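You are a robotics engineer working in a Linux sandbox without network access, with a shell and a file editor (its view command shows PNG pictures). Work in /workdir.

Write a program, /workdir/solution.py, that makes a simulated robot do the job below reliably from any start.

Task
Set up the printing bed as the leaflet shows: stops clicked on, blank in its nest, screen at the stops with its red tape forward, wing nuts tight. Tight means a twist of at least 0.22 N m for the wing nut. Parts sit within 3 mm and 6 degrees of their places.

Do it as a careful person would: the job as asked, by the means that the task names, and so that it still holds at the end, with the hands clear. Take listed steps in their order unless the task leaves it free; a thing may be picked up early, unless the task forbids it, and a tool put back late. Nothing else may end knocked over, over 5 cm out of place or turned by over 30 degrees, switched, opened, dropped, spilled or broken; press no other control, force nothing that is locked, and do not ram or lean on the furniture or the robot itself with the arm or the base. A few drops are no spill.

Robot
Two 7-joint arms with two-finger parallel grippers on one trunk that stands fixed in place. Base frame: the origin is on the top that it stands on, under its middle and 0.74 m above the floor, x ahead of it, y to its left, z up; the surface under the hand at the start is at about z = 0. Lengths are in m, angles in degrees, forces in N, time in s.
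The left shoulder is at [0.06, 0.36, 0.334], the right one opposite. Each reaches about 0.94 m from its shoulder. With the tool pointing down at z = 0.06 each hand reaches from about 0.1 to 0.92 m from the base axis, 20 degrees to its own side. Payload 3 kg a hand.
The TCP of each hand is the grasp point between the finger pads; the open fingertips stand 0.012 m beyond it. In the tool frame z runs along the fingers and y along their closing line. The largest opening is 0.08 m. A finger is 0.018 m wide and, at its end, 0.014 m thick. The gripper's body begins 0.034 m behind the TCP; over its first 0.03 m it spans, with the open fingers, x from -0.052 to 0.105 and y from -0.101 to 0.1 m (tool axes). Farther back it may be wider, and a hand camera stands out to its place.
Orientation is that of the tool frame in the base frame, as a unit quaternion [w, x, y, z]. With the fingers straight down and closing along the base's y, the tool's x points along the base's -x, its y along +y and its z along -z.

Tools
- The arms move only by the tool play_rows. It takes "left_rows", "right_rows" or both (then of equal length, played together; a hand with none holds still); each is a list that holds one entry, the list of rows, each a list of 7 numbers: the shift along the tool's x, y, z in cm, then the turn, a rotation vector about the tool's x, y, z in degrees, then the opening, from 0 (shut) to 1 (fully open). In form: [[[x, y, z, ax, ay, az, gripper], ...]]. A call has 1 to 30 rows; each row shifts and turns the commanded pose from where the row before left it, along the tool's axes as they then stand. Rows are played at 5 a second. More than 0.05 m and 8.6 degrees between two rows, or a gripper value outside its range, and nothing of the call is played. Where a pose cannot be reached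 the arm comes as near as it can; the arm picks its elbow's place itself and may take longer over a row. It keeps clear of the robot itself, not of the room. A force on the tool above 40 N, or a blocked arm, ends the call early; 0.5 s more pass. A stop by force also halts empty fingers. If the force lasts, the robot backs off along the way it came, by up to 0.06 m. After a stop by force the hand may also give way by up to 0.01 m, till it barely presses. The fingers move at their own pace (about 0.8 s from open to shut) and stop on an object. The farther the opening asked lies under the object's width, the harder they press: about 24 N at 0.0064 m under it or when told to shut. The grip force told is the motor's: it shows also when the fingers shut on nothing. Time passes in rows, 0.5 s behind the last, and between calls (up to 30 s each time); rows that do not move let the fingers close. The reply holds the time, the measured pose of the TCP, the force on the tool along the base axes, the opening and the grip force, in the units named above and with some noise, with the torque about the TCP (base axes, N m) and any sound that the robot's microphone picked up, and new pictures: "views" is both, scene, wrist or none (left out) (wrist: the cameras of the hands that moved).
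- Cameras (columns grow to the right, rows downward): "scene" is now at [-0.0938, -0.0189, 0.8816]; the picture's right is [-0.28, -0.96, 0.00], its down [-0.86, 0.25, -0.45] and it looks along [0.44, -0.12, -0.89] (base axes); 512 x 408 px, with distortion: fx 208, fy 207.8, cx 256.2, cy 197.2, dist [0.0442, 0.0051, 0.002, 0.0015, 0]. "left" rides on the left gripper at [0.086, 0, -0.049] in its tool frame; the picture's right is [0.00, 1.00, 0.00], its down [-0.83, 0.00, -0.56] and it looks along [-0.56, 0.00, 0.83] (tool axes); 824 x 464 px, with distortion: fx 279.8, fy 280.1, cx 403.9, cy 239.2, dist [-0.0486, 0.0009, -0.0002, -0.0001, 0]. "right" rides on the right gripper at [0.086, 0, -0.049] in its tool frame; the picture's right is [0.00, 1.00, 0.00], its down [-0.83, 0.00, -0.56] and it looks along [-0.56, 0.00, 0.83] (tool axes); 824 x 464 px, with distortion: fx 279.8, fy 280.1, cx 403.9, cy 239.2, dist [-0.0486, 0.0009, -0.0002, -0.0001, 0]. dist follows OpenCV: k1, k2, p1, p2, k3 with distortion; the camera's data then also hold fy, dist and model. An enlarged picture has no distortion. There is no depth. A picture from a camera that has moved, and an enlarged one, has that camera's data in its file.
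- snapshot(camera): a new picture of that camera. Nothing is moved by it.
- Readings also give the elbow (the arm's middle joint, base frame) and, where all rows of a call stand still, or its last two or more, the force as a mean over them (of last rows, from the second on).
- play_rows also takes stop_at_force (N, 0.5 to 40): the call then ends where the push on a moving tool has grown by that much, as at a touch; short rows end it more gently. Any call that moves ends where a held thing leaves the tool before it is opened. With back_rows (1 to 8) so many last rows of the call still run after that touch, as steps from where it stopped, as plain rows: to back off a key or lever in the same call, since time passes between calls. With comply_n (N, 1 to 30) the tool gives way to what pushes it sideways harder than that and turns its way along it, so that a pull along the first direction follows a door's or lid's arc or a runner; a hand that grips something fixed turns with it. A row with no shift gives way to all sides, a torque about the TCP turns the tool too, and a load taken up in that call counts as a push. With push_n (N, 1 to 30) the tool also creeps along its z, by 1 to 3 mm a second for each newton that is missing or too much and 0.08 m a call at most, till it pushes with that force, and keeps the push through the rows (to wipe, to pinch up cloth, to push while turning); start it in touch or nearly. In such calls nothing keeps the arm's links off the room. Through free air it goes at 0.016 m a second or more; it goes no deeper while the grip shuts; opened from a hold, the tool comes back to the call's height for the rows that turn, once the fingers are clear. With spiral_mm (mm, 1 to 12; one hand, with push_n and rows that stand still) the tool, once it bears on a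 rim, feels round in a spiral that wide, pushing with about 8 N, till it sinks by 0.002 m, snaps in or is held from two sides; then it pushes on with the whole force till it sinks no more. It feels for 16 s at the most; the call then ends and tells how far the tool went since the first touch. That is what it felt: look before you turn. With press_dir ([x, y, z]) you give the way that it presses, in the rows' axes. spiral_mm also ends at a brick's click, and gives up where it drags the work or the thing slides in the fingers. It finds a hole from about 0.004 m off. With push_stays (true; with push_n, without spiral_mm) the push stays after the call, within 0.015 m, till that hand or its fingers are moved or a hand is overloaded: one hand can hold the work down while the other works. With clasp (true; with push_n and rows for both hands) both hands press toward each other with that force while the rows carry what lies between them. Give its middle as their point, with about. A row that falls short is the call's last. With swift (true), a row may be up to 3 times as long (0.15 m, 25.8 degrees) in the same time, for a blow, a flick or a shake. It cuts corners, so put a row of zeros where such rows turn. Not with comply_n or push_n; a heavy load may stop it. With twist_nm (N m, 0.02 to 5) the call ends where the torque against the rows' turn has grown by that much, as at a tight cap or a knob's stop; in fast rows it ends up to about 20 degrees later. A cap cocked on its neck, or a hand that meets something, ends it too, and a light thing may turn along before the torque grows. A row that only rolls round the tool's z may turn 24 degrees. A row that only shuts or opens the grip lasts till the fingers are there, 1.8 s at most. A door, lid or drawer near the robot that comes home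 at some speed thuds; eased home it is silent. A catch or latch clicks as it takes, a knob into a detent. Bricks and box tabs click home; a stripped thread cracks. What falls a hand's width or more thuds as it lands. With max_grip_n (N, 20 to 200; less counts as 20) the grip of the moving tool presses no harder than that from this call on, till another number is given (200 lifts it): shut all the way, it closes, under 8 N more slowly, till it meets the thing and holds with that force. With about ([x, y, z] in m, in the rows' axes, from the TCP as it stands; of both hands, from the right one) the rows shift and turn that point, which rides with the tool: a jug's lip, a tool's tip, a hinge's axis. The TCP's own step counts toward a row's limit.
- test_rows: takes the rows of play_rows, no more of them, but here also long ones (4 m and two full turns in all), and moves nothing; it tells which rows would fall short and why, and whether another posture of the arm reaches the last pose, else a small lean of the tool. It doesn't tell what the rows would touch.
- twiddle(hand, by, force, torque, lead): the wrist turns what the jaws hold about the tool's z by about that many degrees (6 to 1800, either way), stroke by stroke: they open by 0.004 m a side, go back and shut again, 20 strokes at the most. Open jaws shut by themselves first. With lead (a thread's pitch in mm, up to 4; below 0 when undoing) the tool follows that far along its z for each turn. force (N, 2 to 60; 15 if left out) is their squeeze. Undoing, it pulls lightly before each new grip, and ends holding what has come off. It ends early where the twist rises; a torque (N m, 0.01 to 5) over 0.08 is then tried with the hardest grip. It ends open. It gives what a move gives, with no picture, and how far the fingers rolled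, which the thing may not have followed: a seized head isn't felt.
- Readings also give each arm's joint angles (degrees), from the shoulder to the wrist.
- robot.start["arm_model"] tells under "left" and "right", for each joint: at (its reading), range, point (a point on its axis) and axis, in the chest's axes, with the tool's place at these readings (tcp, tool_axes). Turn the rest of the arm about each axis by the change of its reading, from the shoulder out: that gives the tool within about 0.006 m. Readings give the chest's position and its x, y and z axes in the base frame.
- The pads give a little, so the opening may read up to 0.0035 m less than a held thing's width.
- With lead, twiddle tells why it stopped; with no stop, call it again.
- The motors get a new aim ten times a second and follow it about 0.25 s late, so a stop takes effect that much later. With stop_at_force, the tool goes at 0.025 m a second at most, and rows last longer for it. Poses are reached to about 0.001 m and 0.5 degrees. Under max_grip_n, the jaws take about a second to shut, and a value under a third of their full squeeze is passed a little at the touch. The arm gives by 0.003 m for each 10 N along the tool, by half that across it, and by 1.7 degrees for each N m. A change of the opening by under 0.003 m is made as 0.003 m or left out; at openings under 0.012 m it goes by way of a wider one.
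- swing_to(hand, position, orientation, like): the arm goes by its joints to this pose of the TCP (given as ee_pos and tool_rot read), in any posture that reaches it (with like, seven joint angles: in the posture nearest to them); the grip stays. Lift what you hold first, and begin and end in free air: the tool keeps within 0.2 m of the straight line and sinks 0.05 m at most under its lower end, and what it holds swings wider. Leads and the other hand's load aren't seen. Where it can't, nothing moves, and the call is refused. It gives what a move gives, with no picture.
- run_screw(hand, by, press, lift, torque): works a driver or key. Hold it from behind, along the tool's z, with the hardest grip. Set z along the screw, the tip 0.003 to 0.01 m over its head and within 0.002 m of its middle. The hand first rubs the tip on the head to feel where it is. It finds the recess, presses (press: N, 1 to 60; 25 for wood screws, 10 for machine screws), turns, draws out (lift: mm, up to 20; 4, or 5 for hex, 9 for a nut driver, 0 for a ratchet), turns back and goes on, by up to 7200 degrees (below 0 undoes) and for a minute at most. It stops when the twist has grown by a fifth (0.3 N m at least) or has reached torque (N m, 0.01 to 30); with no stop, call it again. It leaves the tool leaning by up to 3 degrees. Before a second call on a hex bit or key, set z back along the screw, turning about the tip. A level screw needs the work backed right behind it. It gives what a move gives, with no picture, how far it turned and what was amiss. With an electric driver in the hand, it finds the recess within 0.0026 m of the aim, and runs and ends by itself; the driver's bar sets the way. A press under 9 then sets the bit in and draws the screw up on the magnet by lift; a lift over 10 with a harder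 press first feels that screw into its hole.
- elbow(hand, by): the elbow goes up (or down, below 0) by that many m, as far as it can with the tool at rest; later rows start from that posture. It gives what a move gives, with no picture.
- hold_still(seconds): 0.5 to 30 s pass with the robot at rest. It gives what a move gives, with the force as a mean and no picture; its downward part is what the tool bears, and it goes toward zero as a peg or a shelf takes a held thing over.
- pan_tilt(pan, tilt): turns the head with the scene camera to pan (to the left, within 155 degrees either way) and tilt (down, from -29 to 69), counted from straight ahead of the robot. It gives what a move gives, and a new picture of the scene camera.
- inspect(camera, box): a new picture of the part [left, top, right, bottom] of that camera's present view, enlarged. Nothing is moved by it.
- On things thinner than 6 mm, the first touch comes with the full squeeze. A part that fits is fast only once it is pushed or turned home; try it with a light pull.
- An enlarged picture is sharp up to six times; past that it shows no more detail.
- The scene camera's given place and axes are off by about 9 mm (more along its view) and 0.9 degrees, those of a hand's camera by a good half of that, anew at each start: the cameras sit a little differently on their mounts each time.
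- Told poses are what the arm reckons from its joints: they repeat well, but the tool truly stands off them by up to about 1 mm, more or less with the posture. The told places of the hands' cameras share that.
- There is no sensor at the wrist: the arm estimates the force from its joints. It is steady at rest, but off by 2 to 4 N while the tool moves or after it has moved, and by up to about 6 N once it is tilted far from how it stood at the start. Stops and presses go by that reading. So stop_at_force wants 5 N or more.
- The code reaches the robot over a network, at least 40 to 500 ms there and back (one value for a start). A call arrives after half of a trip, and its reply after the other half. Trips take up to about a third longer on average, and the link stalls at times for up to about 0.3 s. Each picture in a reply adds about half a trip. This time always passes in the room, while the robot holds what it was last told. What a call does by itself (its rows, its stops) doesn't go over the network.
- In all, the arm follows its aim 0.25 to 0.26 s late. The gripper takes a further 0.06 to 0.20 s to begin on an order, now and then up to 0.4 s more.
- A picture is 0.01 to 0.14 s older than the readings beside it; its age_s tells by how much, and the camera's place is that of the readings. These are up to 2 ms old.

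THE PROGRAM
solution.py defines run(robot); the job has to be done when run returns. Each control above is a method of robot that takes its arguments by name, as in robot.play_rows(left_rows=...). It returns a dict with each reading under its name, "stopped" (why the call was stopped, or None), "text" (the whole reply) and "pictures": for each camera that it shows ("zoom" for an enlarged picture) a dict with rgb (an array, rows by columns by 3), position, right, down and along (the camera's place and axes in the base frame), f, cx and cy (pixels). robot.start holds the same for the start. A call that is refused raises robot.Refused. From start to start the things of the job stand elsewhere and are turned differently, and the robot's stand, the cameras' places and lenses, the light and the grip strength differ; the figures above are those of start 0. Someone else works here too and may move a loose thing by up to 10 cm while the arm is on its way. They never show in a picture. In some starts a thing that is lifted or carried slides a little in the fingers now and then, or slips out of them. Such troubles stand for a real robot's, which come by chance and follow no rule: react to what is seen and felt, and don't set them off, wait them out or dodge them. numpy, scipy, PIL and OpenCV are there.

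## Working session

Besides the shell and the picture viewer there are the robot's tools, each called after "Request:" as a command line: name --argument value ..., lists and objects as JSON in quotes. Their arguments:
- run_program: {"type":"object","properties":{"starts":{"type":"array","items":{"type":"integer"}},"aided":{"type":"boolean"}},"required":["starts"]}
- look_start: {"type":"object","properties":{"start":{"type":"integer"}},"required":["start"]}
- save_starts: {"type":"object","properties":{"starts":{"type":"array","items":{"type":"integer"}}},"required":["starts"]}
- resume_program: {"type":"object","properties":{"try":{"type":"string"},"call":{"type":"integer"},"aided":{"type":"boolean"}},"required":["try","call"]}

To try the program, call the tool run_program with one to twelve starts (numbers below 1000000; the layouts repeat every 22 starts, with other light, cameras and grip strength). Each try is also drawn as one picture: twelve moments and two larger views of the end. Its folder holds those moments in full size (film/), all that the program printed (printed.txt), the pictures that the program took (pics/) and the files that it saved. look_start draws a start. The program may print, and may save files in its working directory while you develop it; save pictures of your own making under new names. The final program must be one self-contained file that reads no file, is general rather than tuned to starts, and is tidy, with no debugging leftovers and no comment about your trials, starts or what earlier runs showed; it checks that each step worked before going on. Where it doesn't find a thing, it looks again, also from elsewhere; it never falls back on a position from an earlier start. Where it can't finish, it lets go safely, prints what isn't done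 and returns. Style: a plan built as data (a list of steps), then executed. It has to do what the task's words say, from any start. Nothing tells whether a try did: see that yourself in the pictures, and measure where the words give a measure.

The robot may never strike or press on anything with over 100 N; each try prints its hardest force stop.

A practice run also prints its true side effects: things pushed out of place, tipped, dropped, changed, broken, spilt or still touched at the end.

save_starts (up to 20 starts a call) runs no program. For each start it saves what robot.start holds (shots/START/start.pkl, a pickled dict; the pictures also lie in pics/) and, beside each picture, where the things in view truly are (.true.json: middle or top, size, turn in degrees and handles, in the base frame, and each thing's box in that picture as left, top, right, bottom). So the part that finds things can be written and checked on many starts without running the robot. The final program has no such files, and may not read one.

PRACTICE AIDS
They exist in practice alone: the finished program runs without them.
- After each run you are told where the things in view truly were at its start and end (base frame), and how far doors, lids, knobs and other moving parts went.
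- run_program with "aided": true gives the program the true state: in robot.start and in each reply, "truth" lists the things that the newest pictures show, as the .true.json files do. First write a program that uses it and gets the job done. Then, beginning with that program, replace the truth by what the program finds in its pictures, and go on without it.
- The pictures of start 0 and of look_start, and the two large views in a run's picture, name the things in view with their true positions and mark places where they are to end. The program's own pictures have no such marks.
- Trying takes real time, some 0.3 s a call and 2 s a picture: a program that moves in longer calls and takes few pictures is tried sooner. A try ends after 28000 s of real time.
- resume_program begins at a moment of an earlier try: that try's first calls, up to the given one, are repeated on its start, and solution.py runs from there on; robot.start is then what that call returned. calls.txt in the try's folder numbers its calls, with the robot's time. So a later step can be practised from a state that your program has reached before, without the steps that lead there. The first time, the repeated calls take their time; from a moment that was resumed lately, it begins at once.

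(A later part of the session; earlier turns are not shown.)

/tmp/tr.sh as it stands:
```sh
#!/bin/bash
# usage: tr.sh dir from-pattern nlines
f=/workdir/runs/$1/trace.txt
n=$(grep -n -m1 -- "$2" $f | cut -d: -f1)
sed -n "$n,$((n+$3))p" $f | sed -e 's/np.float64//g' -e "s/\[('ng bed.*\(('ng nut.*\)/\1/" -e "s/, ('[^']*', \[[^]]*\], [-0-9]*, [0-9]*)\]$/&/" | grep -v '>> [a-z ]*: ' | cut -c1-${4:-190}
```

Request:
run_program --starts '[5,7,13,14,16,17,18,21,6,15,19,8]' --aided true

```text
start 5: the program ran to its end; ended at 878 s after 632 calls; force stops 0; side effects: none; picture: runs/030_start5/film.png
truly, at the start (base frame, m): printing bed middle [0.325, 0.493, 0.037], turned 166.0 degrees; sign blank middle [0.303, 0.774, 0.015], turned -101.0 degrees; printing screen middle [0.444, 0.101, 0.01], turned -106.0 degrees; clamp strap middle [0.42, 0.775, 0.005], turned 80.0 degrees; clamp strap middle [0.52, 0.742, 0.005], turned 53.0 degrees; register stop middle [0.439, 0.663, 0.01], turned -50.0 degrees; register stop middle [0.418, 0.706, 0.01], turned -108.0 degrees; register stop middle [0.339, 0.868, 0.01], turned 111.0 degrees; wing nut middle [0.28, 0.323, 0.008], turned 92.0 degrees; wing nut middle [0.316, 0.212, 0.008], turned 132.0 degrees; reflective tape roll middle [0.62, 0.05, 0.013], turned 180.0 degrees; reflective tape roll middle [0.7, 0.12, 0.013], turned 180.0 degrees; reflective tape roll middle [0.61, -0.07, 0.013], turned 180.0 degrees; printing leaflet middle [0.679, 0.47, 0.133], turned -90.0 degrees; reflective tape roll middle [0.72, 0.0, 0.013], turned 180.0 degrees; reflective tape roll middle [0.71, -0.12, 0.013], turned 180.0 degrees
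truly, at the end (base frame, m): printing bed middle [0.32, 0.494, 0.037], turned 165.0 degrees; printing screen middle [0.322, 0.506, 0.038], turned 164.0 degrees; clamp strap middle [0.36, 0.415, 0.053], turned 164.0 degrees; clamp strap middle [0.245, 0.447, 0.053], turned 164.0 degrees; register stop middle [0.285, 0.594, 0.031], turned -66.0 degrees; register stop middle [0.401, 0.562, 0.031], turned -62.0 degrees; register stop middle [0.424, 0.478, 0.031], turned 84.0 degrees; wing nut middle [0.245, 0.447, 0.074], turned 61.0 degrees; wing nut middle [0.36, 0.415, 0.068], turned -172.0 degrees
screen: the screen is not where it was
first wing nut: the wrist has no room to turn
second wing nut: the place cannot be reached from high above
second wing nut: the wing nut lies otherwise than it seemed
second wing nut: the left hand has lost its hold
stopping: no hand reaches the place of the second wing nut
not done: second wing nut
END real 1561

start 7: the program ran to its end; ended at 1040 s after 861 calls; force stops 0; side effects: none; picture: runs/030_start7/film.png
truly, at the start (base frame, m): printing bed middle [0.428, -0.174, 0.037], turned -75.0 degrees; sign blank middle [0.238, 0.145, 0.015], turned -87.0 degrees; printing screen middle [0.392, -0.522, 0.01], turned -56.0 degrees; clamp strap middle [0.391, 0.312, 0.005], turned 157.0 degrees; clamp strap middle [0.48, 0.075, 0.005], turned -144.0 degrees; register stop middle [0.458, 0.158, 0.01], turned -117.0 degrees; wing nut middle [0.222, -0.263, 0.008], turned -50.0 degrees; printing leaflet middle [0.679, -0.13, 0.133], turned -90.0 degrees; reflective tape roll middle [0.62, -0.55, 0.013], turned -180.0 degrees; reflective tape roll middle [0.61, -0.67, 0.013], turned -180.0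 degrees; reflective tape roll middle [0.7, -0.48, 0.013], turned -180.0 degrees; steel die middle [0.39, -0.84, 0.008], turned -87.0 degrees; reflective tape roll middle [0.72, -0.6, 0.013], turned -180.0 degrees; steel die middle [0.285, -0.83, 0.008], turned -93.0 degrees
truly, at the end (base frame, m): printing bed middle [0.429, -0.174, 0.037], turned -75.0 degrees; printing screen middle [0.417, -0.177, 0.038], turned -75.0 degrees; clamp strap middle [0.508, -0.215, 0.053], turned -75.0 degrees; clamp strap middle [0.476, -0.099, 0.053], turned -75.0 degrees; register stop middle [0.329, -0.139, 0.031], turned 156.0 degrees; register stop middle [0.36, -0.254, 0.031], turned -125.0 degrees; register stop middle [0.39, -0.076, 0.031], turned -103.0 degrees; wing nut middle [0.477, -0.099, 0.068], turned 129.0 degrees; wing nut middle [0.508, -0.215, 0.068], turned -116.0 degrees
first wing nut: the wing nut lies otherwise than it seemed
second wing nut: the wing nut lies otherwise than it seemed
END real 1770

start 13: the program ran to its end; ended at 973 s after 818 calls; force stops 0; side effects: none; picture: runs/030_start13/film.png
truly, at the start (base frame, m): printing bed middle [0.332, -0.007, 0.037], turned -170.0 degrees; sign blank middle [0.193, 0.215, 0.015], turned -69.0 degrees; printing screen middle [0.481, -0.33, 0.01], turned 95.0 degrees; clamp strap middle [0.401, 0.302, 0.005], turned 26.0 degrees; clamp strap middle [0.346, 0.209, 0.005], turned -174.0 degrees; register stop middle [0.435, 0.171, 0.01], turned -62.0 degrees; register stop middle [0.481, 0.251, 0.01], turned 167.0 degrees; register stop middle [0.255, 0.369, 0.01], turned 149.0 degrees; wing nut middle [0.21, -0.219, 0.008], turned 30.0 degrees; wing nut middle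 [0.221, -0.292, 0.008], turned 95.0 degrees; printing leaflet middle [0.644, 0.046, 0.133], turned -82.0 degrees; reflective tape roll middle [0.7, -0.38, 0.013], turned -180.0 degrees; reflective tape roll middle [0.62, -0.45, 0.013], turned -180.0 degrees; reflective tape roll middle [0.72, -0.5, 0.013], turned -180.0 degrees
truly, at the end (base frame, m): printing bed middle [0.332, -0.008, 0.037], turned -170.0 degrees; printing screen middle [0.329, 0.003, 0.038], turned -170.0 degrees; clamp strap middle [0.284, -0.084, 0.053], turned -170.0 degrees; clamp strap middle [0.402, -0.062, 0.053], turned -170.0 degrees; register stop middle [0.433, 0.022, 0.031], turned -52.0 degrees; register stop middle [0.376, 0.088, 0.031], turned 140.0 degrees; register stop middle [0.257, 0.067, 0.031], turned 41.0 degrees; wing nut middle [0.284, -0.084, 0.068], turned -153.0 degrees; wing nut middle [0.402, -0.063, 0.068], turned -146.0 degrees
second wing nut: the wing nut lies otherwise than it seemed
second wing nut: the wing nut lies otherwise than it seemed
second wing nut: the wing nut lies otherwise than it seemed
END real 1781

start 14: the program ran to its end; ended at 982 s after 876 calls; force stops 1, the hardest at 40 N; side effects: none; picture: runs/030_start14/film.png
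truly, at the start (base frame, m): printing bed middle [0.305, -0.08, 0.037], turned -90.0 degrees; sign blank middle [0.21, 0.147, 0.015], turned -118.0 degrees; printing screen middle [0.406, -0.383, 0.01], turned 90.0 degrees; clamp strap middle [0.245, 0.302, 0.005], turned 100.0 degrees; clamp strap middle [0.485, -0.005, 0.005], turned 163.0 degrees; register stop middle [0.327, 0.158, 0.01], turned -162.0 degrees; register stop middle [0.391, 0.116, 0.01], turned -178.0 degrees; register stop middle [0.462, 0.267, 0.01], turned 71.0 degrees; wing nut middle [0.289, -0.372, 0.008], turned -166.0 degrees; wing nut middle [0.269, -0.294, 0.008], turned -42.0 degrees; reflective tape roll middle [0.57, -0.5, 0.013], turned -180.0 degrees; printing leaflet middle [0.627, -0.122, 0.133], turned -89.0 degrees; reflective tape roll middle [0.65, -0.43, 0.013], turned -180.0 degrees; reflective tape roll middle [0.56, -0.62, 0.013], turned -180.0 degrees; reflective tape roll middle [0.67, -0.55, 0.013], turned -180.0 degrees; reflective tape roll middle [0.66, -0.67, 0.013], turned 180.0 degrees
truly, at the end (base frame, m): printing bed middle [0.304, -0.082, 0.037], turned -90.0 degrees; printing screen middle [0.292, -0.082, 0.038], turned -90.0 degrees; clamp strap middle [0.37, -0.023, 0.053], turned -90.0 degrees; clamp strap middle [0.37, -0.142, 0.053], turned -91.0 degrees; register stop middle [0.218, -0.021, 0.031], turned -162.0 degrees; register stop middle [0.217, -0.141, 0.031], turned -178.0 degrees; register stop middle [0.293, 0.023, 0.031], turned -49.0 degrees; wing nut middle [0.371, -0.022, 0.068], turned 112.0 degrees; wing nut middle [0.37, -0.142, 0.068], turned 142.0 degrees
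second wing nut: the wing nut lies otherwise than it seemed
END real 1769

start 16: the program ran to its end; ended at 1021 s after 834 calls; force stops 2, the hardest at 40 N; side effects: none; picture: runs/030_start16/film.png
truly, at the start (base frame, m): printing bed middle [0.325, -0.021, 0.037], turned -172.0 degrees; sign blank middle [0.206, 0.221, 0.015], turned -78.0 degrees; printing screen middle [0.389, -0.316, 0.01], turned -85.0 degrees; clamp strap middle [0.339, 0.25, 0.005], turned -1.0 degrees; clamp strap middle [0.422, 0.28, 0.005], turned -77.0 degrees; register stop middle [0.42, 0.142, 0.01], turned 90.0 degrees; register stop middle [0.427, 0.215, 0.01], turned 62.0 degrees; register stop middle [0.53, 0.311, 0.01], turned 144.0 degrees; wing nut middle [0.126, -0.126, 0.008], turned -30.0 degrees; wing nut middle [0.289, -0.263, 0.008], turned -84.0 degrees; reflective tape roll middle [0.7, -0.38, 0.013], turned -180.0 degrees; printing leaflet middle [0.613, 0.004, 0.133], turned -85.0 degrees; reflective tape roll middle [0.62, -0.45, 0.013], turned -180.0 degrees; reflective tape roll middle [0.72, -0.5, 0.013], turned -180.0 degrees; reflective tape roll middle [0.61, -0.57, 0.013], turned -180.0 degrees; reflective tape roll middle [0.71, -0.62, 0.013], turned 180.0 degrees
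truly, at the end (base frame, m): printing bed middle [0.322, -0.021, 0.037], turned -173.0 degrees; printing screen middle [0.32, -0.01, 0.038], turned -173.0 degrees; clamp strap middle [0.271, -0.094, 0.053], turned -173.0 degrees; clamp strap middle [0.39, -0.079, 0.053], turned -173.0 degrees; register stop middle [0.371, 0.072, 0.031], turned 69.0 degrees; register stop middle [0.424, 0.004, 0.031], turned -22.0 degrees; register stop middle [0.252, 0.057, 0.031], turned 1.0 degrees; wing nut middle [0.271, -0.094, 0.068], turned -150.0 degrees; wing nut middle [0.39, -0.079, 0.068], turned -180.0 degrees
first wing nut: the wing nut lies otherwise than it seemed
first wing nut: the left arm was stopped on its way
second wing nut: the fingers did not close on the wing nut as they should
second wing nut: the wing nut lies otherwise than it seemed
END real 1855

start 17: the program ran to its end; ended at 229 s after 113 calls; force stops 0; side effects: none; picture: runs/030_start17/film.png
truly, at the start (base frame, m): printing bed middle [0.343, -0.088, 0.037], turned 17.0 degrees; sign blank middle [0.245, 0.184, 0.015], turned -98.0 degrees; printing screen middle [0.417, -0.354, 0.01], turned 14.0 degrees; clamp strap middle [0.127, 0.146, 0.005], turned -34.0 degrees; clamp strap middle [0.47, 0.22, 0.005], turned -54.0 degrees; register stop middle [0.252, 0.081, 0.01], turned 53.0 degrees; register stop middle [0.486, 0.155, 0.01], turned 67.0 degrees; register stop middle [0.407, 0.17, 0.01], turned 152.0 degrees; wing nut middle [0.127, -0.175, 0.008], turned -89.0 degrees; wing nut middle [0.255, -0.324, 0.008], turned 142.0 degrees; printing leaflet middle [0.676, -0.066, 0.133], turned -89.0 degrees; reflective tape roll middle [0.62, -0.5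, 0.013], turned -180.0 degrees; reflective tape roll middle [0.7, -0.43, 0.013], turned -180.0 degrees
truly, at the end (base frame, m): printing bed middle [0.343, -0.088, 0.037], turned 17.0 degrees; sign blank middle [0.245, 0.184, 0.015], turned -98.0 degrees; printing screen middle [0.417, -0.354, 0.01], turned 14.0 degrees; clamp strap middle [0.127, 0.146, 0.005], turned -34.0 degrees; clamp strap middle [0.47, 0.22, 0.005], turned -54.0 degrees; register stop middle [0.252, 0.081, 0.01], turned 53.0 degrees; register stop middle [0.486, 0.155, 0.01], turned 67.0 degrees; register stop middle [0.407, 0.17, 0.01], turned 152.0 degrees; wing nut middle [0.127, -0.175, 0.008], turned -89.0 degrees; wing nut middle [0.255, -0.324, 0.008], turned 142.0 degrees
stopping: neither camera shows the bed well
not done: side stop, first front stop, second front stop, blank, screen, first strap, second strap, first wing nut, second wing nut
END real 285

start 18: the program ran to its end; ended at 1034 s after 786 calls; force stops 0; side effects: none; picture: runs/030_start18/film.png
truly, at the start (base frame, m): printing bed middle [0.397, -0.093, 0.037], turned -93.0 degrees; sign blank middle [0.268, 0.182, 0.015], turned -95.0 degrees; printing screen middle [0.389, -0.431, 0.01], turned -107.0 degrees; clamp strap middle [0.479, 0.246, 0.005], turned 136.0 degrees; clamp strap middle [0.156, 0.165, 0.005], turned -122.0 degrees; register stop middle [0.447, 0.112, 0.01], turned 68.0 degrees; register stop middle [0.362, 0.184, 0.01], turned 170.0 degrees; register stop middle [0.524, 0.314, 0.01], turned 92.0 degrees; wing nut middle [0.353, -0.284, 0.008], turned 60.0 degrees; wing nut middle [0.241, -0.38, 0.008], turned -49.0 degrees; printing leaflet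 middle [0.671, -0.16, 0.133], turned -92.0 degrees; reflective tape roll middle [0.62, -0.5, 0.013], turned -180.0 degrees; reflective tape roll middle [0.7, -0.43, 0.013], turned -180.0 degrees; reflective tape roll middle [0.61, -0.62, 0.013], turned -180.0 degrees; reflective tape roll middle [0.72, -0.55, 0.013], turned -180.0 degrees
truly, at the end (base frame, m): printing bed middle [0.396, -0.092, 0.037], turned -93.0 degrees; printing screen middle [0.384, -0.091, 0.038], turned -93.0 degrees; clamp strap middle [0.465, -0.035, 0.053], turned -93.0 degrees; clamp strap middle [0.459, -0.155, 0.053], turned -94.0 degrees; register stop middle [0.307, -0.147, 0.031], turned 65.0 degrees; register stop middle [0.39, 0.013, 0.031], turned 137.0 degrees; register stop middle [0.313, -0.027, 0.031], turned 47.0 degrees; wing nut middle [0.466, -0.036, 0.068], turned 114.0 degrees; wing nut middle [0.459, -0.156, 0.068], turned 138.0 degrees
first front stop: the stop is not where it was
first wing nut: the wing nut is not where it was
second wing nut: the wing nut lies otherwise than it seemed
END real 1678

start 21: the program ran to its end; ended at 1207 s after 859 calls; force stops 1, the hardest at 40 N; side effects: none; picture: runs/030_start21/film.png
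truly, at the start (base frame, m): printing bed middle [0.391, -0.039, 0.037], turned -9.0 degrees; sign blank middle [0.247, 0.231, 0.015], turned -79.0 degrees; printing screen middle [0.369, -0.383, 0.01], turned 179.0 degrees; clamp strap middle [0.466, 0.399, 0.005], turned -14.0 degrees; clamp strap middle [0.505, 0.142, 0.005], turned -46.0 degrees; register stop middle [0.452, 0.225, 0.01], turned -75.0 degrees; register stop middle [0.434, 0.155, 0.01], turned 147.0 degrees; register stop middle [0.392, 0.31, 0.01], turned 57.0 degrees; wing nut middle [0.256, -0.237, 0.008], turned -74.0 degrees; wing nut middle [0.327, -0.245, 0.008], turned 67.0 degrees; reflective tape roll middle [0.7, -0.38, 0.013], turned -180.0 degrees; reflective tape roll middle [0.62, -0.45, 0.013], turned -180.0 degrees; printing leaflet middle [0.669, 0.003, 0.133], turned -87.0 degrees; reflective tape roll middle [0.72, -0.5, 0.013], turned -180.0 degrees; reflective tape roll middle [0.61, -0.57, 0.013], turned -180.0 degrees; reflective tape roll middle [0.71, -0.62, 0.013], turned 180.0 degrees
truly, at the end (base frame, m): printing bed middle [0.393, -0.045, 0.037], turned -9.0 degrees; printing screen middle [0.391, -0.057, 0.038], turned -9.0 degrees; clamp strap middle [0.344, 0.03, 0.053], turned -9.0 degrees; clamp strap middle [0.463, 0.01, 0.053], turned -9.0 degrees; register stop middle [0.32, -0.121, 0.031], turned -114.0 degrees; register stop middle [0.288, -0.041, 0.031], turned 140.0 degrees; register stop middle [0.439, -0.14, 0.031], turned 45.0 degrees; wing nut middle [0.463, 0.011, 0.068], turned -132.0 degrees; wing nut middle [0.344, 0.029, 0.068], turned -172.0 degrees
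blank: the blank cannot be seated as it is held
second wing nut: the fingers did not close on the wing nut as they should
second wing nut: the wing nut lies otherwise than it seemed
second wing nut: the wing nut is not where it was
second wing nut: the wing nut is not where it was
second wing nut: the wing nut lies otherwise than it seemed
END real 1932

start 6: the program ran to its end; ended at 1130 s after 828 calls; force stops 0; side effects: none; picture: runs/030_start6/film.png
truly, at the start (base frame, m): printing bed middle [0.414, -0.137, 0.037], turned -1.0 degrees; sign blank middle [0.264, 0.113, 0.015], turned -88.0 degrees; printing screen middle [0.404, -0.405, 0.01], turned 45.0 degrees; clamp strap middle [0.17, 0.093, 0.005], turned 149.0 degrees; clamp strap middle [0.519, 0.189, 0.005], turned -74.0 degrees; register stop middle [0.261, 0.005, 0.01], turned 31.0 degrees; register stop middle [0.368, 0.049, 0.01], turned -116.0 degrees; register stop middle [0.424, 0.263, 0.01], turned -55.0 degrees; wing nut middle [0.153, -0.231, 0.008], turned 146.0 degrees; printing leaflet middle [0.679, -0.13, 0.133], turned -90.0 degrees; reflective tape roll middle [0.62, -0.55, 0.013], turned -180.0 degrees
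truly, at the end (base frame, m): printing bed middle [0.413, -0.137, 0.037], turned -1.0 degrees; printing screen middle [0.413, -0.148, 0.038], turned -1.0 degrees; clamp strap middle [0.474, -0.072, 0.053], turned -1.0 degrees; clamp strap middle [0.354, -0.07, 0.053], turned -1.0 degrees; register stop middle [0.352, -0.223, 0.031], turned 60.0 degrees; register stop middle [0.308, -0.147, 0.031], turned -100.0 degrees; register stop middle [0.472, -0.224, 0.031], turned -145.0 degrees; wing nut middle [0.354, -0.07, 0.068], turned -166.0 degrees; wing nut middle [0.474, -0.072, 0.068], turned -165.0 degrees
second wing nut: the wing nut lies otherwise than it seemed
END real 1872

start 15: the program ran to its end; ended at 1605 s after 1012 calls; force stops 1, the hardest at 40 N; side effects: none; picture: runs/030_start15/film.png
truly, at the start (base frame, m): printing bed middle [0.293, -0.158, 0.037], turned -174.0 degrees; sign blank middle [0.239, 0.046, 0.015], turned -56.0 degrees; printing screen middle [0.447, -0.428, 0.01], turned 67.0 degrees; clamp strap middle [0.496, -0.092, 0.005], turned -56.0 degrees; clamp strap middle [0.541, 0.18, 0.005], turned 92.0 degrees; register stop middle [0.357, 0.018, 0.01], turned 161.0 degrees; register stop middle [0.411, 0.106, 0.01], turned 129.0 degrees; register stop middle [0.434, 0.223, 0.01], turned -165.0 degrees; wing nut middle [0.309, -0.317, 0.008], turned -66.0 degrees; reflective tape roll middle [0.62, -0.55, 0.013], turned -180.0 degrees; printing leaflet middle [0.678, -0.186, 0.133], turned -90.0 degrees; reflective tape roll middle [0.7, -0.48, 0.013], turned -180.0 degrees; reflective tape roll middle [0.61, -0.67, 0.013], turned -180.0 degrees; reflective tape roll middle [0.72,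 -0.6, 0.013], turned -180.0 degrees
truly, at the end (base frame, m): printing bed middle [0.293, -0.158, 0.037], turned -174.0 degrees; printing screen middle [0.293, -0.146, 0.038], turned -175.0 degrees; clamp strap middle [0.24, -0.23, 0.053], turned -175.0 degrees; clamp strap middle [0.36, -0.218, 0.053], turned -175.0 degrees; register stop middle [0.396, -0.136, 0.031], turned 134.0 degrees; register stop middle [0.345, -0.066, 0.031], turned 119.0 degrees; register stop middle [0.225, -0.078, 0.031], turned 89.0 degrees; wing nut middle [0.36, -0.218, 0.068], turned -163.0 degrees; wing nut middle [0.38, -0.636, 0.011], turned 180.0 degrees
first front stop: the left hand has lost its hold
screen: the right hand has lost its hold
first wing nut: the left hand was held up
first wing nut: the wing nut lies otherwise than it seemed
second wing nut: the left hand was held up
second wing nut: the wing nut lies otherwise than it seemed
second wing nut: the right hand has lost its hold
second wing nut: the right hand has lost its hold
second wing nut: the right hand has lost its hold
second wing nut: the wing nut is not where it was
stopping: too many setbacks with the second wing nut
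not done: second wing nut
END real 2590

start 19: the program ran to its end; ended at 1845 s after 1245 calls; force stops 1, the hardest at 40 N; side effects: none; picture: runs/030_start19/film.png
truly, at the start (base frame, m): printing bed middle [0.341, -0.179, 0.037], turned -1.0 degrees; sign blank middle [0.242, 0.157, 0.015], turned -122.0 degrees; printing screen middle [0.419, -0.456, 0.01], turned -175.0 degrees; clamp strap middle [0.535, 0.126, 0.005], turned 77.0 degrees; clamp strap middle [0.453, 0.024, 0.005], turned -101.0 degrees; register stop middle [0.307, -0.036, 0.01], turned -51.0 degrees; register stop middle [0.303, 0.057, 0.01], turned -47.0 degrees; register stop middle [0.427, 0.191, 0.01], turned -51.0 degrees; wing nut middle [0.356, -0.341, 0.008], turned 141.0 degrees; printing leaflet middle [0.663, -0.131, 0.133], turned -90.0 degrees; reflective tape roll middle [0.62, -0.55, 0.013], turned 180.0 degrees; reflective tape roll middle [0.7, -0.48, 0.013], turned 180.0 degrees; reflective tape roll middle [0.61, -0.67, 0.013], turned 180.0 degrees; reflective tape roll middle [0.72, -0.6, 0.013], turned 180.0 degrees
truly, at the end (base frame, m): printing bed middle [0.339, -0.175, 0.037], turned -1.0 degrees; printing screen middle [0.338, -0.187, 0.038], turned -1.0 degrees; clamp strap middle [0.279, -0.109, 0.053], turned 179.0 degrees; clamp strap middle [0.399, -0.11, 0.053], turned -2.0 degrees; register stop middle [0.397, -0.263, 0.031], turned -82.0 degrees; register stop middle [0.277, -0.261, 0.031], turned -17.0 degrees; register stop middle [0.234, -0.186, 0.031], turned -113.0 degrees; wing nut middle [0.399, -0.11, 0.068], turned -160.0 degrees; wing nut middle [0.279, -0.109, 0.068], turned -169.0 degrees
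blank: the blank cannot be seated as it is held
first strap: the left hand has lost its hold
second strap: the strap does not sit right
first wing nut: the left hand has lost its hold
first wing nut: the right hand has lost its hold
first wing nut: the wing nut lies otherwise than it seemed
first wing nut: the wing nut is not where it was
first wing nut: the wing nut lies otherwise than it seemed
first wing nut: the wing nut lies otherwise than it seemed
first wing nut: the left hand has lost its hold
first wing nut: the wing nut is not where it was
second wing nut: the fingers did not close on the wing nut as they should
second wing nut: the right hand has lost its hold
second wing nut: the wing nut lies otherwise than it seemed
END real 2882

start 8: the program ran to its end; ended at 1191 s after 854 calls; force stops 2, the hardest at 40 N; side effects: none; picture: runs/030_start8/film.png
truly, at the start (base frame, m): printing bed middle [0.308, -0.117, 0.037], turned -169.0 degrees; sign blank middle [0.268, 0.155, 0.015], turned -113.0 degrees; printing screen middle [0.457, -0.447, 0.01], turned -63.0 degrees; clamp strap middle [0.492, 0.072, 0.005], turned 107.0 degrees; clamp strap middle [0.152, 0.061, 0.005], turned -85.0 degrees; register stop middle [0.497, -0.064, 0.01], turned -177.0 degrees; register stop middle [0.347, 0.068, 0.01], turned 115.0 degrees; register stop middle [0.478, 0.123, 0.01], turned 31.0 degrees; wing nut middle [0.285, -0.307, 0.008], turned -163.0 degrees; wing nut middle [0.41, -0.297, 0.008], turned -88.0 degrees; printing leaflet middle [0.679, -0.13, 0.133], turned -90.0 degrees; reflective tape roll middle [0.62, -0.55, 0.013], turned 180.0 degrees; reflective tape roll middle [0.7, -0.48, 0.013], turned 180.0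 degrees; reflective tape roll middle [0.61, -0.67, 0.013], turned 180.0 degrees; reflective tape roll middle [0.72, -0.6, 0.013], turned 180.0 degrees
truly, at the end (base frame, m): printing bed middle [0.307, -0.118, 0.037], turned -169.0 degrees; printing screen middle [0.304, -0.107, 0.038], turned -169.0 degrees; clamp strap middle [0.378, -0.171, 0.053], turned -169.0 degrees; clamp strap middle [0.261, -0.194, 0.053], turned -169.0 degrees; register stop middle [0.408, -0.087, 0.031], turned 104.0 degrees; register stop middle [0.232, -0.044, 0.031], turned 65.0 degrees; register stop middle [0.35, -0.022, 0.031], turned 44.0 degrees; wing nut middle [0.379, -0.172, 0.068], turned -146.0 degrees; wing nut middle [0.261, -0.194, 0.068], turned -175.0 degrees
second wing nut: the fingers did not close on the wing nut as they should
second wing nut: the wing nut lies otherwise than it seemed
second wing nut: the fingers did not close on the wing nut as they should
END real 1955
```

```bash
cd /workdir; grep -v swing runs/030_start17/trace.txt | cut -c1-200 | head -30; grep -h calibrate runs/030_*/trace.txt | cut -c1-40 | awk '{printf "%s ", $(NF-2)" "$(NF-1)" "$NF}'; ls runs/030_start17/pics | head -20
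```

```text
[   4.9 #3] bed (350.7,-110.2,0.0 y16.5)
[  11.0 #6]  route via [ 35  -1   2 108   7 107  12]
[  40.7 #21]  calibrate 5 0.28 [ 349.31 -109.47    0.02] [-0.    0.04 16.71]
[  40.7 #21] camera right False [0. 0. 0.] [0. 0. 0.] (350.7,-110.2,0.0 y16.5)
[  74.1 #37]  calibrate 5 0.22 [ 347.78 -107.33    0.17] [ 0.05 -0.03 16.55]
[  74.1 #37] camera left False [0. 0. 0.] [0. 0. 0.] (350.7,-110.2,0.0 y16.5)
[  78.9 #40] bed (350.4,-109.6,0.0 y16.5)
[  84.9 #43]  route via [ 35  -1   3 108   7 107  12]
[ 114.6 #58]  calibrate 5 0.37 [ 347.45 -102.71    0.06] [ 0.01  0.05 16.59]
[ 114.6 #58] camera right False [0. 0. 0.] [0. 0. 0.] (350.4,-109.6,0.0 y16.5)
[ 147.9 #74]  calibrate 5 0.22 [ 347.87 -107.35   -0.03] [ 0.03  0.03 15.85]
[ 147.9 #74] camera left False [0. 0. 0.] [0. 0. 0.] (350.4,-109.6,0.0 y16.5)
[ 153.0 #77] bed (349.7,-110.3,0.0 y16.4)
[ 159.1 #80]  route via [ 34  -1   3 108   7 107  12]
[ 188.9 #95]  calibrate 5 0.28 [ 349.37 -109.75   -0.08] [ 0.    0.04 16.67]
[ 188.9 #95] camera right False [0. 0. 0.] [0. 0. 0.] (349.7,-110.3,0.0 y16.4)
[ 223.8 #111]  calibrate 5 0.22 [ 347.63 -107.24    0.17] [ 0.05 -0.02 16.34]
[ 223.8 #111] camera left False [0. 0. 0.] [0. 0. 0.] (349.7,-110.3,0.0 y16.4)
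[ 223.8 #111] >> stopping: neither camera shows the bed well
[ 223.8 #111] >> not done: side stop, first front stop, second front stop, blank, screen, first strap, second strap, first wing nut, second wing nut
[ 228.7 #113] >> END real 285
5 0.73 [329.37 5 0.73 [329.69 0.72 [292.78 - 0.68 [292.9 - 0.76 [ 291.87 0.76 [ 292.22 5 0.75 [323.79 0.7 [323.2 - 0.28 [ 349.31 0.22 [ 347.78 0.37 [ 347.45 0.22 [ 347.87 0.28 [ 349.37 0.22 [ 347.63 0.77 [384.31 - 0.75 [384.35 - 0.49 [ 339.79 0.75 [ 340.72 0.56 [390.28 - 0.76 [392.67 - 0.73 [328.01 5 0.71 [ 414.18 0.74 [ 413.78 [ 416.32 - 0.76 [ 416.24 0.75 [ 305.61 0.74 [ 306.64 000_left.json
000_left.png
000_right.json
000_right.png
000_scene.json
000_scene.png
003_left.json
003_left.png
008_right.json
008_right.png
013_right.json
013_right.png
019_right.json
019_right.png
024_right.json
024_right.png
028_right.json
028_right.png
033_left.json
033_left.png
```

```bash
cd /workdir; for s in 14 16 21 15 19 8; do echo == $s; grep -n -B4 -A2 "limit at 40" runs/030_start$s/trace.txt | sed -e 's/np.float64//g' | cut -c1-170; done
```

```text
== 14
314-[ 689.1 #618]   recognise wing nut/1(269.4,-295.4,0.0 y-132.4) q0.48
315-[ 689.1 #618]   recognise wing nut/1(269.2,-295.2,0.0 y-133.5) q0.52
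316-[ 689.1 #618]   located wing nut/1(269.2,-295.2,0.0 y-133.6) q0.52 [('ng nut', [371, -21, 68], 112, 0), ('ng nut', [269, -294, 8], -42, 90)]
317-[ 701.1 #620]   located wing nut/1(269.5,-294.8,0.0 y-133.0) q0.58 [('ng nut', [371, -21, 68], 112, 0), ('ng nut', [269, -294, 8], -42, 90)]
318:[ 706.1 #624]   stopped play_rows stopped in row 1 (left hand): the force on the tool passed its limit at 40 N (the readings are from after the stop); the commanded
319-[ 706.1 #624]   shut 35.3 (268.1,-296.4,12.5 y-132.9 p-0) F [-0.5  0.   1. ]
320-[ 707.9 #626]   held q0.48 w34.4 [0.7  0.13 0.93] [-0.99 -0.19  0.72] tilt -0.2
== 16
233-[ 490.6 #406]   located wing nut/0(551.8,331.9,0.0 y-128.7) q0.67 [('ng nut', [126, -126, 8], -30, 90), ('ng nut', [553, 332, 11], -39, 0)]
234-[ 494.7 #409]   shut 14.1 (551.2,331.5,14.6 y-38.5 p-0) F [-1.6 -0.3  1.2]
235-[ 496.3 #411]   held q0.64 w14.1 [ 0.41 -0.4  -0.85] [-0.42 -0.55  0.36] tilt -0.5
236-[ 496.3 #411] PLACE first wing nut
237:[ 498.1 #412]   stopped swing_to stopped (left hand): the force on the tool passed its limit at 40 N (the readings are from after the stop); the commanded pose is 
238-[ 498.1 #412] TROUBLE the left arm was stopped on its way [('ng bed', [325, -21, 37], -172, 0), (' blank', [323, -9, 24], -172, 0), ('screen', [323, -10, 38], -172, 0
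239-[ 498.1 #412] >> first wing nut: the left arm was stopped on its way
--
295-[ 690.3 #595]   recognise wing nut/1(125.7,-126.5,0.0 y-119.2) q0.51
296-[ 690.3 #595]   recognise wing nut/1(125.3,-126.3,0.0 y-121.4) q0.51
297-[ 690.3 #595]   located wing nut/1(125.3,-126.3,0.0 y-121.3) q0.52 [('ng nut', [126, -126, 8], -30, 90), ('ng nut', [391, -79, 68], -180, 0)]
298-[ 700.2 #597]   located wing nut/1(125.3,-125.4,0.0 y-121.1) q0.61 [('ng nut', [126, -126, 8], -30, 90), ('ng nut', [391, -79, 68], -180, 0)]
299:[ 705.4 #601]   stopped play_rows stopped in row 1 (left hand): the force on the tool passed its limit at 40 N (the readings are from after the stop); the commanded
300-[ 705.4 #601]   shut 46.9 (123.8,-127.1,12.9 y-121.0 p-0) F [ 0.  -0.4  2.4]
301-[ 706.6 #602] TROUBLE the fingers did not close on the wing nut as they should [('ng bed', [323, -21, 37], -173, 0), (' blank', [321, -9, 24], -172, 0), ('screen', [3
== 21
281-[ 739.2 #558]   recognise wing nut/1(257.4,-236.9,0.0 y-163.6) q0.50
282-[ 739.2 #558]   recognise wing nut/1(257.4,-236.9,0.0 y-163.6) q0.50
283-[ 739.2 #558]   located wing nut/1(257.4,-236.9,0.0 y-163.6) q0.51 [('ng nut', [256, -237, 8], -74, 90), ('ng nut', [343, 30, 68], -172, 0)]
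284-[ 749.5 #560]   located wing nut/1(257.8,-236.4,0.0 y-164.0) q0.62 [('ng nut', [256, -237, 8], -74, 90), ('ng nut', [343, 30, 68], -172, 0)]
285:[ 755.6 #564]   stopped play_rows stopped in row 1 (left hand): the force on the tool passed its limit at 40 N (the readings are from after the stop); the commanded
286-[ 755.6 #564]   shut 43.5 (255.4,-237.6,12.2 y-164.0 p-0) F [ 0.1 -0.7  1.3]
287-[ 757.0 #565] TROUBLE the fingers did not close on the wing nut as they should [('ng bed', [393, -44, 37], -9, 0), (' blank', [390, -57, 24], 171, 0), ('screen', [390
== 15
101-[ 218.0 #140]   held q0.95 w17.1 [ 0.02  0.01 -0.03] [-0.09  0.05 -0.01] tilt 0.2
102-[ 218.0 #140]   bed q0.71 b0.93 (292.6,-146.4,-0.3 y-174.0) [ 0.14 -0.02 -0.27] [ 0.11 -0.06 -0.  ]
103-[ 228.4 #149]   lower True [ 0.56 -0.49  0.26] [-0.22 -0.11 -0.17] F [0.6 0.4 0.9] [ 52  26   4 134  -7  20   8]
104-[ 233.7 #153]   shut 0.0 (343.8,-65.7,64.6 y-53.6 p0) F [ 0.6  0.7 -1.4]
105:[ 240.6 #159]   stopped play_rows stopped in row 2 (left hand): the force on the tool passed its limit at 40 N (the readings are from after the stop); the commanded
106-[ 243.7 #162]   shut 0.0 (344.2,-65.4,64.3 y-53.7 p0) F [-0.7  0.1 -0.8]
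107-[ 257.9 #176]   bed q0.67 b0.92 (293.0,-147.5,-1.0 y-174.4) [-0.26  1.07 -1.01] [ 0.33 -0.28 -0.45]
== 19
508-[1303.2 #888]   located wing nut/2(383.1,2.1,0.0 y167.2) q0.49 [('ng nut', [383, 1, 7], 78, 90), ('ng nut', [280, -109, 68], -170, 0)]
509-[1312.0 #890]   recognise wing nut/2(383.2,2.3,-0.0 y167.0) q0.49
510-[1312.0 #890]   recognise wing nut/2(382.4,-1.4,-0.0 y165.8) q0.31
511-[1312.0 #890]   located wing nut/2(383.2,2.3,0.0 y167.0) q0.49 [('ng nut', [383, 1, 7], 78, 90), ('ng nut', [280, -109, 68], -170, 0)]
512:[1327.8 #894]   stopped play_rows stopped in row 1 (left hand): the force on the tool passed its limit at 40 N (the readings are from after the stop); the commanded
513-[1327.8 #894]   shut 30.4 (385.5,1.6,13.0 y-103.2 p0) F [-1.  -0.7  0.9]
514-[1329.1 #895] TROUBLE the fingers did not close on the wing nut as they should [('ng bed', [339, -176, 37], -1, 0), (' blank', [338, -188, 24], 179, 0), ('screen', [3
== 8
294-[ 795.0 #598]   recognise wing nut/1(411.6,-297.6,0.0 y-178.2) q0.50
295-[ 795.0 #598]   recognise wing nut/1(411.6,-297.6,0.0 y-178.2) q0.50
296-[ 795.0 #598]   located wing nut/1(411.6,-297.7,0.0 y-177.9) q0.53 [('ng nut', [379, -171, 68], -147, 0), ('ng nut', [410, -297, 8], -88, 90)]
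297-[ 810.1 #600]   located wing nut/1(411.6,-297.9,0.0 y-178.0) q0.55 [('ng nut', [379, -171, 68], -147, 0), ('ng nut', [410, -297, 8], -88, 90)]
298:[ 815.8 #604]   stopped play_rows stopped in row 1 (left hand): the force on the tool passed its limit at 40 N (the readings are from after the stop); the commanded
299-[ 815.8 #604]   shut 28.1 (412.7,-297.8,12.2 y91.6 p-0) F [-1.4 -0.8 -0.1]
300-[ 816.9 #605] TROUBLE the fingers did not close on the wing nut as they should [('ng bed', [308, -118, 37], -169, 0), (' blank', [306, -106, 24], 11, 0), ('screen', [
--
314-[ 837.3 #614]   located wing nut/3(411.6,-295.7,0.0 y-172.5) q0.48 [('ng nut', [379, -171, 68], -147, 0), ('ng nut', [410, -294, 7], -83, 90)]
315-[ 847.6 #616]   recognise wing nut/3(411.0,-295.8,0.0 y-171.9) q0.48
316-[ 847.6 #616]   recognise wing nut/3(410.8,-293.7,0.0 y-173.3) q0.29
317-[ 847.6 #616]   located wing nut/3(411.0,-295.8,0.0 y-171.9) q0.49 [('ng nut', [379, -171, 68], -147, 0), ('ng nut', [410, -294, 7], -83, 90)]
318:[ 863.4 #620]   stopped play_rows stopped in row 1 (left hand): the force on the tool passed its limit at 40 N (the readings are from after the stop); the commanded
319-[ 863.4 #620]   shut 29.4 (413.6,-297.1,14.7 y98.3 p-20) F [-1.1  0.5  1.7]
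320-[ 864.7 #621] TROUBLE the fingers did not close on the wing nut as they should [('ng bed', [308, -118, 37], -169, 0), (' blank', [306, -106, 24], 11, 0), ('screen', [
```

```bash
cd /workdir; /tmp/tr.sh 030_start5 "PLACE first wing nut" 200 210 | grep -v "  turn\|   nut q" | cut -c1-210 | head -90
```

```text
[ 430.3 #321] PLACE first wing nut
[ 434.5 #322]  swing left True (366.6,414.3,194.9 y-104.1 p-0) [ 49 -60 -68 165 -62  67 -70] off plan 4.0
[ 435.9 #325]   held q0.79 w14.2 [-0.48  0.02  0.36] [-0.25  0.64 -0.08] tilt 0.2
[ 435.9 #326]   bed q0.59 b1.00 (327.2,505.2,0.5 y166.0) [ 0.57 -0.33  0.53] [-0.06  0.15  0.17]
[ 439.0 #329]   held q0.71 w14.2 [-0.05  0.02  0.03] [-0.07 -0.29  0.08] tilt -0.0
[ 439.0 #329]   bed q0.59 b0.98 (327.2,506.1,0.5 y166.0) [ 0.26 -0.84  0.53] [-0.56  0.22  0.06]
[ 448.6 #337]   lower True [-0.04  0.21 -0.21] [0.07 0.05 0.11] F [ 1.2 -0.5 -0.1] [ 71  -8 -93 169 -41  14 -85]
[ 456.0 #341]  swing left True (366.4,415.2,221.9 y-30.0 p0) [ 48 -64 -64 164 -58  72   3] off plan 1.0
[ 457.3 #344]   bed q0.64 b0.96 (327.3,505.5,-0.1 y165.8) [-0.26  0.54 -0.09] [ 0.03  0.19 -0.25]
[ 465.7 #349]   shut 14.2 (366.7,414.8,80.9 y-103.1 p0) F [3.2 0.9 2.2]
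[ 475.1 #356]   shut 14.2 (365.9,414.7,80.8 y-31.3 p-0) F [0.8 0.1 1.5]
[ 485.7 #363]   shut 14.2 (365.7,414.6,80.4 y-30.6 p-0) F [-2.  -2.3  1.2]
[ 496.0 #370]   shut 14.2 (366.2,414.3,79.7 y-29.1 p0) F [-1.2 -2.1  1.1]
[ 506.2 #377]   shut 14.2 (366.2,414.6,79.5 y-29.5 p0) F [-0.5 -2.6  0.9]
[ 516.5 #384]   shut 14.2 (366.3,415.0,78.4 y-29.0 p0) F [ 0.1 -2.7  0.9]
[ 526.1 #391]   shut 14.2 (365.4,415.4,78.0 y-30.3 p0) F [0.8 0.6 0.4]
[ 536.4 #398]   shut 14.2 (365.8,414.5,77.8 y-29.3 p0) F [ 0.  -2.1  1.6]
[ 546.8 #405]   shut 14.2 (365.3,414.7,76.3 y-30.5 p0) F [-1.3 -3.2  2.8]
[ 554.8 #411]   test left hand would fall short: row 2 (row 2: joint 7 at its end (1 is at the shoulder); short by 0.001 m and 12.0 degrees; another posture of the arm reaches the last pose)
[ 554.8 #411] TROUBLE the wrist has no room to turn ('ng nut', [365, 415, 70], 153, 0)]
[ 559.1 #413]  swing left True (243.8,350.8,85.6 y-10.9 p-34) [ 81  -7 -88 166   1  55 -24] off plan 1.0
[ 561.4 #414]  swing left True (364.5,415.8,217.0 y-0.0 p0) [ 40 -52 -57 166 -49  61  26] off plan 3.0
[ 562.7 #417]   bed q0.63 b0.98 (325.2,505.8,1.3 y165.5) [0.22 0.47 1.34] [ 0.17  0.08 -0.3 ]
[ 568.9 #422]   shut 14.2 (363.2,415.5,77.0 y-26.7 p-0) F [-0.7 -0.9  2. ]
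[ 579.2 #429]   shut 14.2 (363.2,414.1,75.9 y-1.6 p-0) F [ 0.3 -2.2  3.3]
[ 605.1 #453]   shut 14.2 (360.8,414.7,76.2 y21.8 p0) F [ 0.  -2.2  1.9]
[ 632.3 #479]   shut 14.2 (360.9,415.0,75.8 y5.7 p-0) F [-1.4  1.1  2.1]
[ 657.9 #504]   shut 14.2 (360.5,415.3,75.2 y27.0 p0) F [ 2.1 -0.8  0.3]
[ 664.0 #510] TROUBLE the place cannot be reached from high above ('ng nut', [360, 415, 68], -172, 0)]
[ 664.0 #510]  ways wing nut/1(280.4,325.3,0.0 y2.4) q0.56 59 {'lshunt': (17.9)}
[ 664.0 #510] TAKE left wing nut/1(280.4,325.3,0.0 y2.4) q0.56 shunt tool (282.5,322.0,16.0 y-57.6 p-52)
[ 669.7 #512]  swing left True (298.6,296.6,156.0 y-57.6 p-52) [  6  -2  25 154 -21  77 -13] off plan 6.0
[ 671.2 #515]   recognise wing nut/1(280.1,323.3,0.0 y1.7) q0.58
[ 671.2 #515]   recognise wing nut/1(280.1,323.3,0.0 y1.7) q0.58
[ 671.2 #515]   located wing nut/1(280.1,323.3,0.0 y1.8) q0.54 [('ng nut', [280, 323, 8], 92, 90), ('ng nut', [360, 415, 68], -172, 0)]
[ 680.4 #517]   located wing nut/1(280.1,322.9,0.0 y2.3) q0.59 [('ng nut', [280, 323, 8], 92, 90), ('ng nut', [360, 415, 68], -172, 0)]
[ 686.7 #521]   shut 16.2 (283.4,319.1,14.7 y-57.5 p-52) F [-0.9 -2.3  4.2]
[ 688.8 #523]   held q0.23 w15.8 [-0.  0.  0.] [ 0. -0.  0.] tilt -0.0
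[ 688.8 #523] PUT DOWN
[ 693.5 #524]  swing left True (427.1,100.5,156.0 y-60.0 p-45) [ 42  24  -1 114 -13  86 -13] off plan 1.0
[ 696.8 #529]   held q0.24 w15.8 [-0.  0.  0.] [ 0. -0.  0.] tilt -0.0
[ 707.9 #538]  put wing nut/1(412.2,125.0,0.0 y0.0) q0.00 [('ng nut', [415, 128, 7], 91, 90), ('ng nut', [360, 415, 68], -172, 0)]
[ 707.9 #538]  ways wing nut/1(412.2,125.0,0.0 y0.0) q0.00 59 {'lright': (4.7), 'lshunt': (11.6)}
[ 707.9 #538] TAKE left wing nut/1(412.2,125.0,0.0 y0.0) q0.00 right tool (414.9,125.0,16.5 y0.0 p-38)
[ 710.3 #539]  swing left True (437.0,125.0,156.5 y0.0 p-38) [ 23  17   3 122  15  76  18] off plan 0.0
[ 711.6 #542]   recognise wing nut/2(415.3,129.2,0.0 y0.8) q0.54
[ 711.6 #542]   recognise wing nut/2(415.3,129.2,0.0 y0.8) q0.54
[ 711.6 #542] TROUBLE the wing nut lies otherwise than it seemed ('ng nut', [360, 415, 68], -172, 0)]
[ 711.6 #542]  ways wing nut/2(415.3,129.2,0.0 y0.8) q0.54 59 {'lright': (4.7), 'lshunt': (11.6)}
[ 711.6 #542] TAKE left wing nut/2(415.3,129.2,0.0 y0.8) q0.54 right tool (418.1,129.2,16.5 y0.8 p-38)
[ 720.1 #543]  swing left True (440.2,129.6,156.5 y0.8 p-38) [ 22  17   3 122  15  76  17] off plan 0.0
[ 721.4 #546]   recognise wing nut/2(415.5,128.8,-0.0 y0.7) q0.56
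[ 721.4 #546]   located wing nut/2(415.5,128.8,0.0 y0.7) q0.56 [('ng nut', [415, 128, 7], 91, 90), ('ng nut', [360, 415, 68], -172, 0)]
[ 724.7 #548]   recognise wing nut/2(415.0,128.6,0.0 y1.3) q0.53
[ 724.7 #548]   recognise wing nut/2(415.0,128.6,0.0 y1.2) q0.53
[ 724.7 #548]   located wing nut/2(415.0,128.6,0.0 y1.2) q0.54 [('ng nut', [415, 128, 7], 91, 90), ('ng nut', [360, 415, 68], -172, 0)]
[ 741.5 #552]   shut 34.3 (418.2,128.4,15.2 y0.8 p-38) F [-0.8  3.9  4.1]
[ 743.5 #554]   held q0.66 w34.3 [0.85 0.44 0.66] [ 0.39 -0.59  0.36] tilt -0.5
[ 743.5 #554] PUT DOWN
[ 751.5 #555]  swing left True (420.2,703.2,159.1 y-120.0 p26) [ -53   20    8  117    4   69 -168] off plan 1.0
[ 754.8 #559]   stopped play_rows stopped in row 4 (left hand): the held thing left the tool; the commanded pose is now the measured one
[ 754.8 #559] TROUBLE the left hand has lost its hold ('ng nut', [360, 415, 68], -172, 0)]
[ 759.9 #564]   recognise wing nut/3(419.4,673.7,0.0 y86.6) q0.49
[ 759.9 #564] RETRIEVED False wing nut/3(419.4,673.7,0.0 y86.6) q0.49 [('ng nut', [419, 673, 7], 175, 90), ('ng nut', [360, 415, 68], -172, 0)]
[ 759.9 #564]  ways wing nut/3(419.4,673.7,0.0 y86.6) q0.49 59 {'lright': (4.9), 'lshunt': (11.2)}
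[ 759.9 #564] TAKE left wing nut/3(419.4,673.7,0.0 y86.6) q0.49 right tool (419.5,676.4,16.5 y86.6 p-38)
[ 770.3 #565]  swing left True (420.9,698.5,156.5 y86.6 p-38) [-55  23   4 114  20  76  25] off plan 0.0
[ 771.7 #568]   recognise wing nut/3(419.5,673.8,0.0 y84.9) q0.50
[ 771.7 #568]   recognise wing nut/3(419.5,673.8,-0.0 y84.9) q0.50
[ 771.7 #568]   located wing nut/3(419.5,673.8,0.0 y84.9) q0.51 [('ng nut', [419, 673, 7], 175, 90), ('ng nut', [360, 415, 68], -172, 0)]
[ 784.1 #570]   recognise wing nut/3(419.5,673.4,-0.0 y84.6) q0.51
[ 784.1 #570]   recognise wing nut/3(419.5,673.4,-0.0 y84.6) q0.51
[ 784.1 #570]   located wing nut/3(419.5,673.4,-0.0 y84.6) q0.54 [('ng nut', [419, 673, 7], 175, 90), ('ng nut', [360, 415, 68], -172, 0)]
[ 801.3 #574]   shut 34.3 (419.3,675.7,14.9 y84.3 p-38) F [-0.5 -0.4  3.8]
[ 803.2 #576]   held q0.71 w34.3 [1.43 0.4  1.29] [-1.42 -0.45 -0.6 ] tilt -0.6
[ 803.2 #576] PUT DOWN
[ 811.8 #577]  swing left True (427.1,695.6,159.5 y-150.0 p26) [ -62   21   22  116  -12   71 -182] off plan 1.0
[ 815.1 #582]   held q0.69 w34.3 [ 0.2   0.1  -0.13] [0.41 0.05 0.01] tilt -0.6
[ 825.5 #591]  put wing nut/0(413.1,687.6,0.0 y-134.3) q0.00 [('ng nut', [413, 687, 11], -41, 0), ('ng nut', [360, 415, 68], -172, 0)]
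[ 825.5 #591]  ways wing nut/0(413.1,687.6,0.0 y-134.3) q0.00 12 {'lfit': (0.8), 'lshunt': (14.4)}
[ 825.5 #591] TAKE left wing nut/0(413.1,687.6,0.0 y-134.3) q0.00 fit tool (413.1,687.6,15.5 y-44.3 p0)
[ 829.0 #592]  swing left True (413.1,687.6,155.5 y-44.3 p0) [-50   6   7 141  -1  33 -86] off plan 3.0
[ 830.5 #595]   recognise wing nut/0(412.3,687.7,0.0 y-131.6) q0.63
[ 830.5 #595]   located wing nut/0(412.3,687.7,0.0 y-131.6) q0.63 [('ng nut', [413, 687, 11], -41, 0), ('ng nut', [360, 415, 68], -172, 0)]
[ 834.1 #597]   located wing nut/0(412.1,687.7,0.0 y-130.9) q0.71 [('ng nut', [413, 687, 11], -41, 0), ('ng nut', [360, 415, 68], -172, 0)]
[ 838.9 #600]   shut 14.2 (412.6,687.1,15.1 y-40.6 p-0) F [1.3 0.  0.7]
[ 840.6 #602]   held q0.73 w14.2 [ 0.31 -0.08 -0.62] [ 0.3  -0.72  0.54] tilt -0.9
[ 840.6 #602] PLACE second wing nut
[ 840.6 #603] REFUSED swing_to it found no way there; nothing moved
[ 840.6 #603]  swing left False (243.4,444.9,129.4 y75.9 p-1) [-44   4   2 141   0  35 -83] off plan 158.0
```

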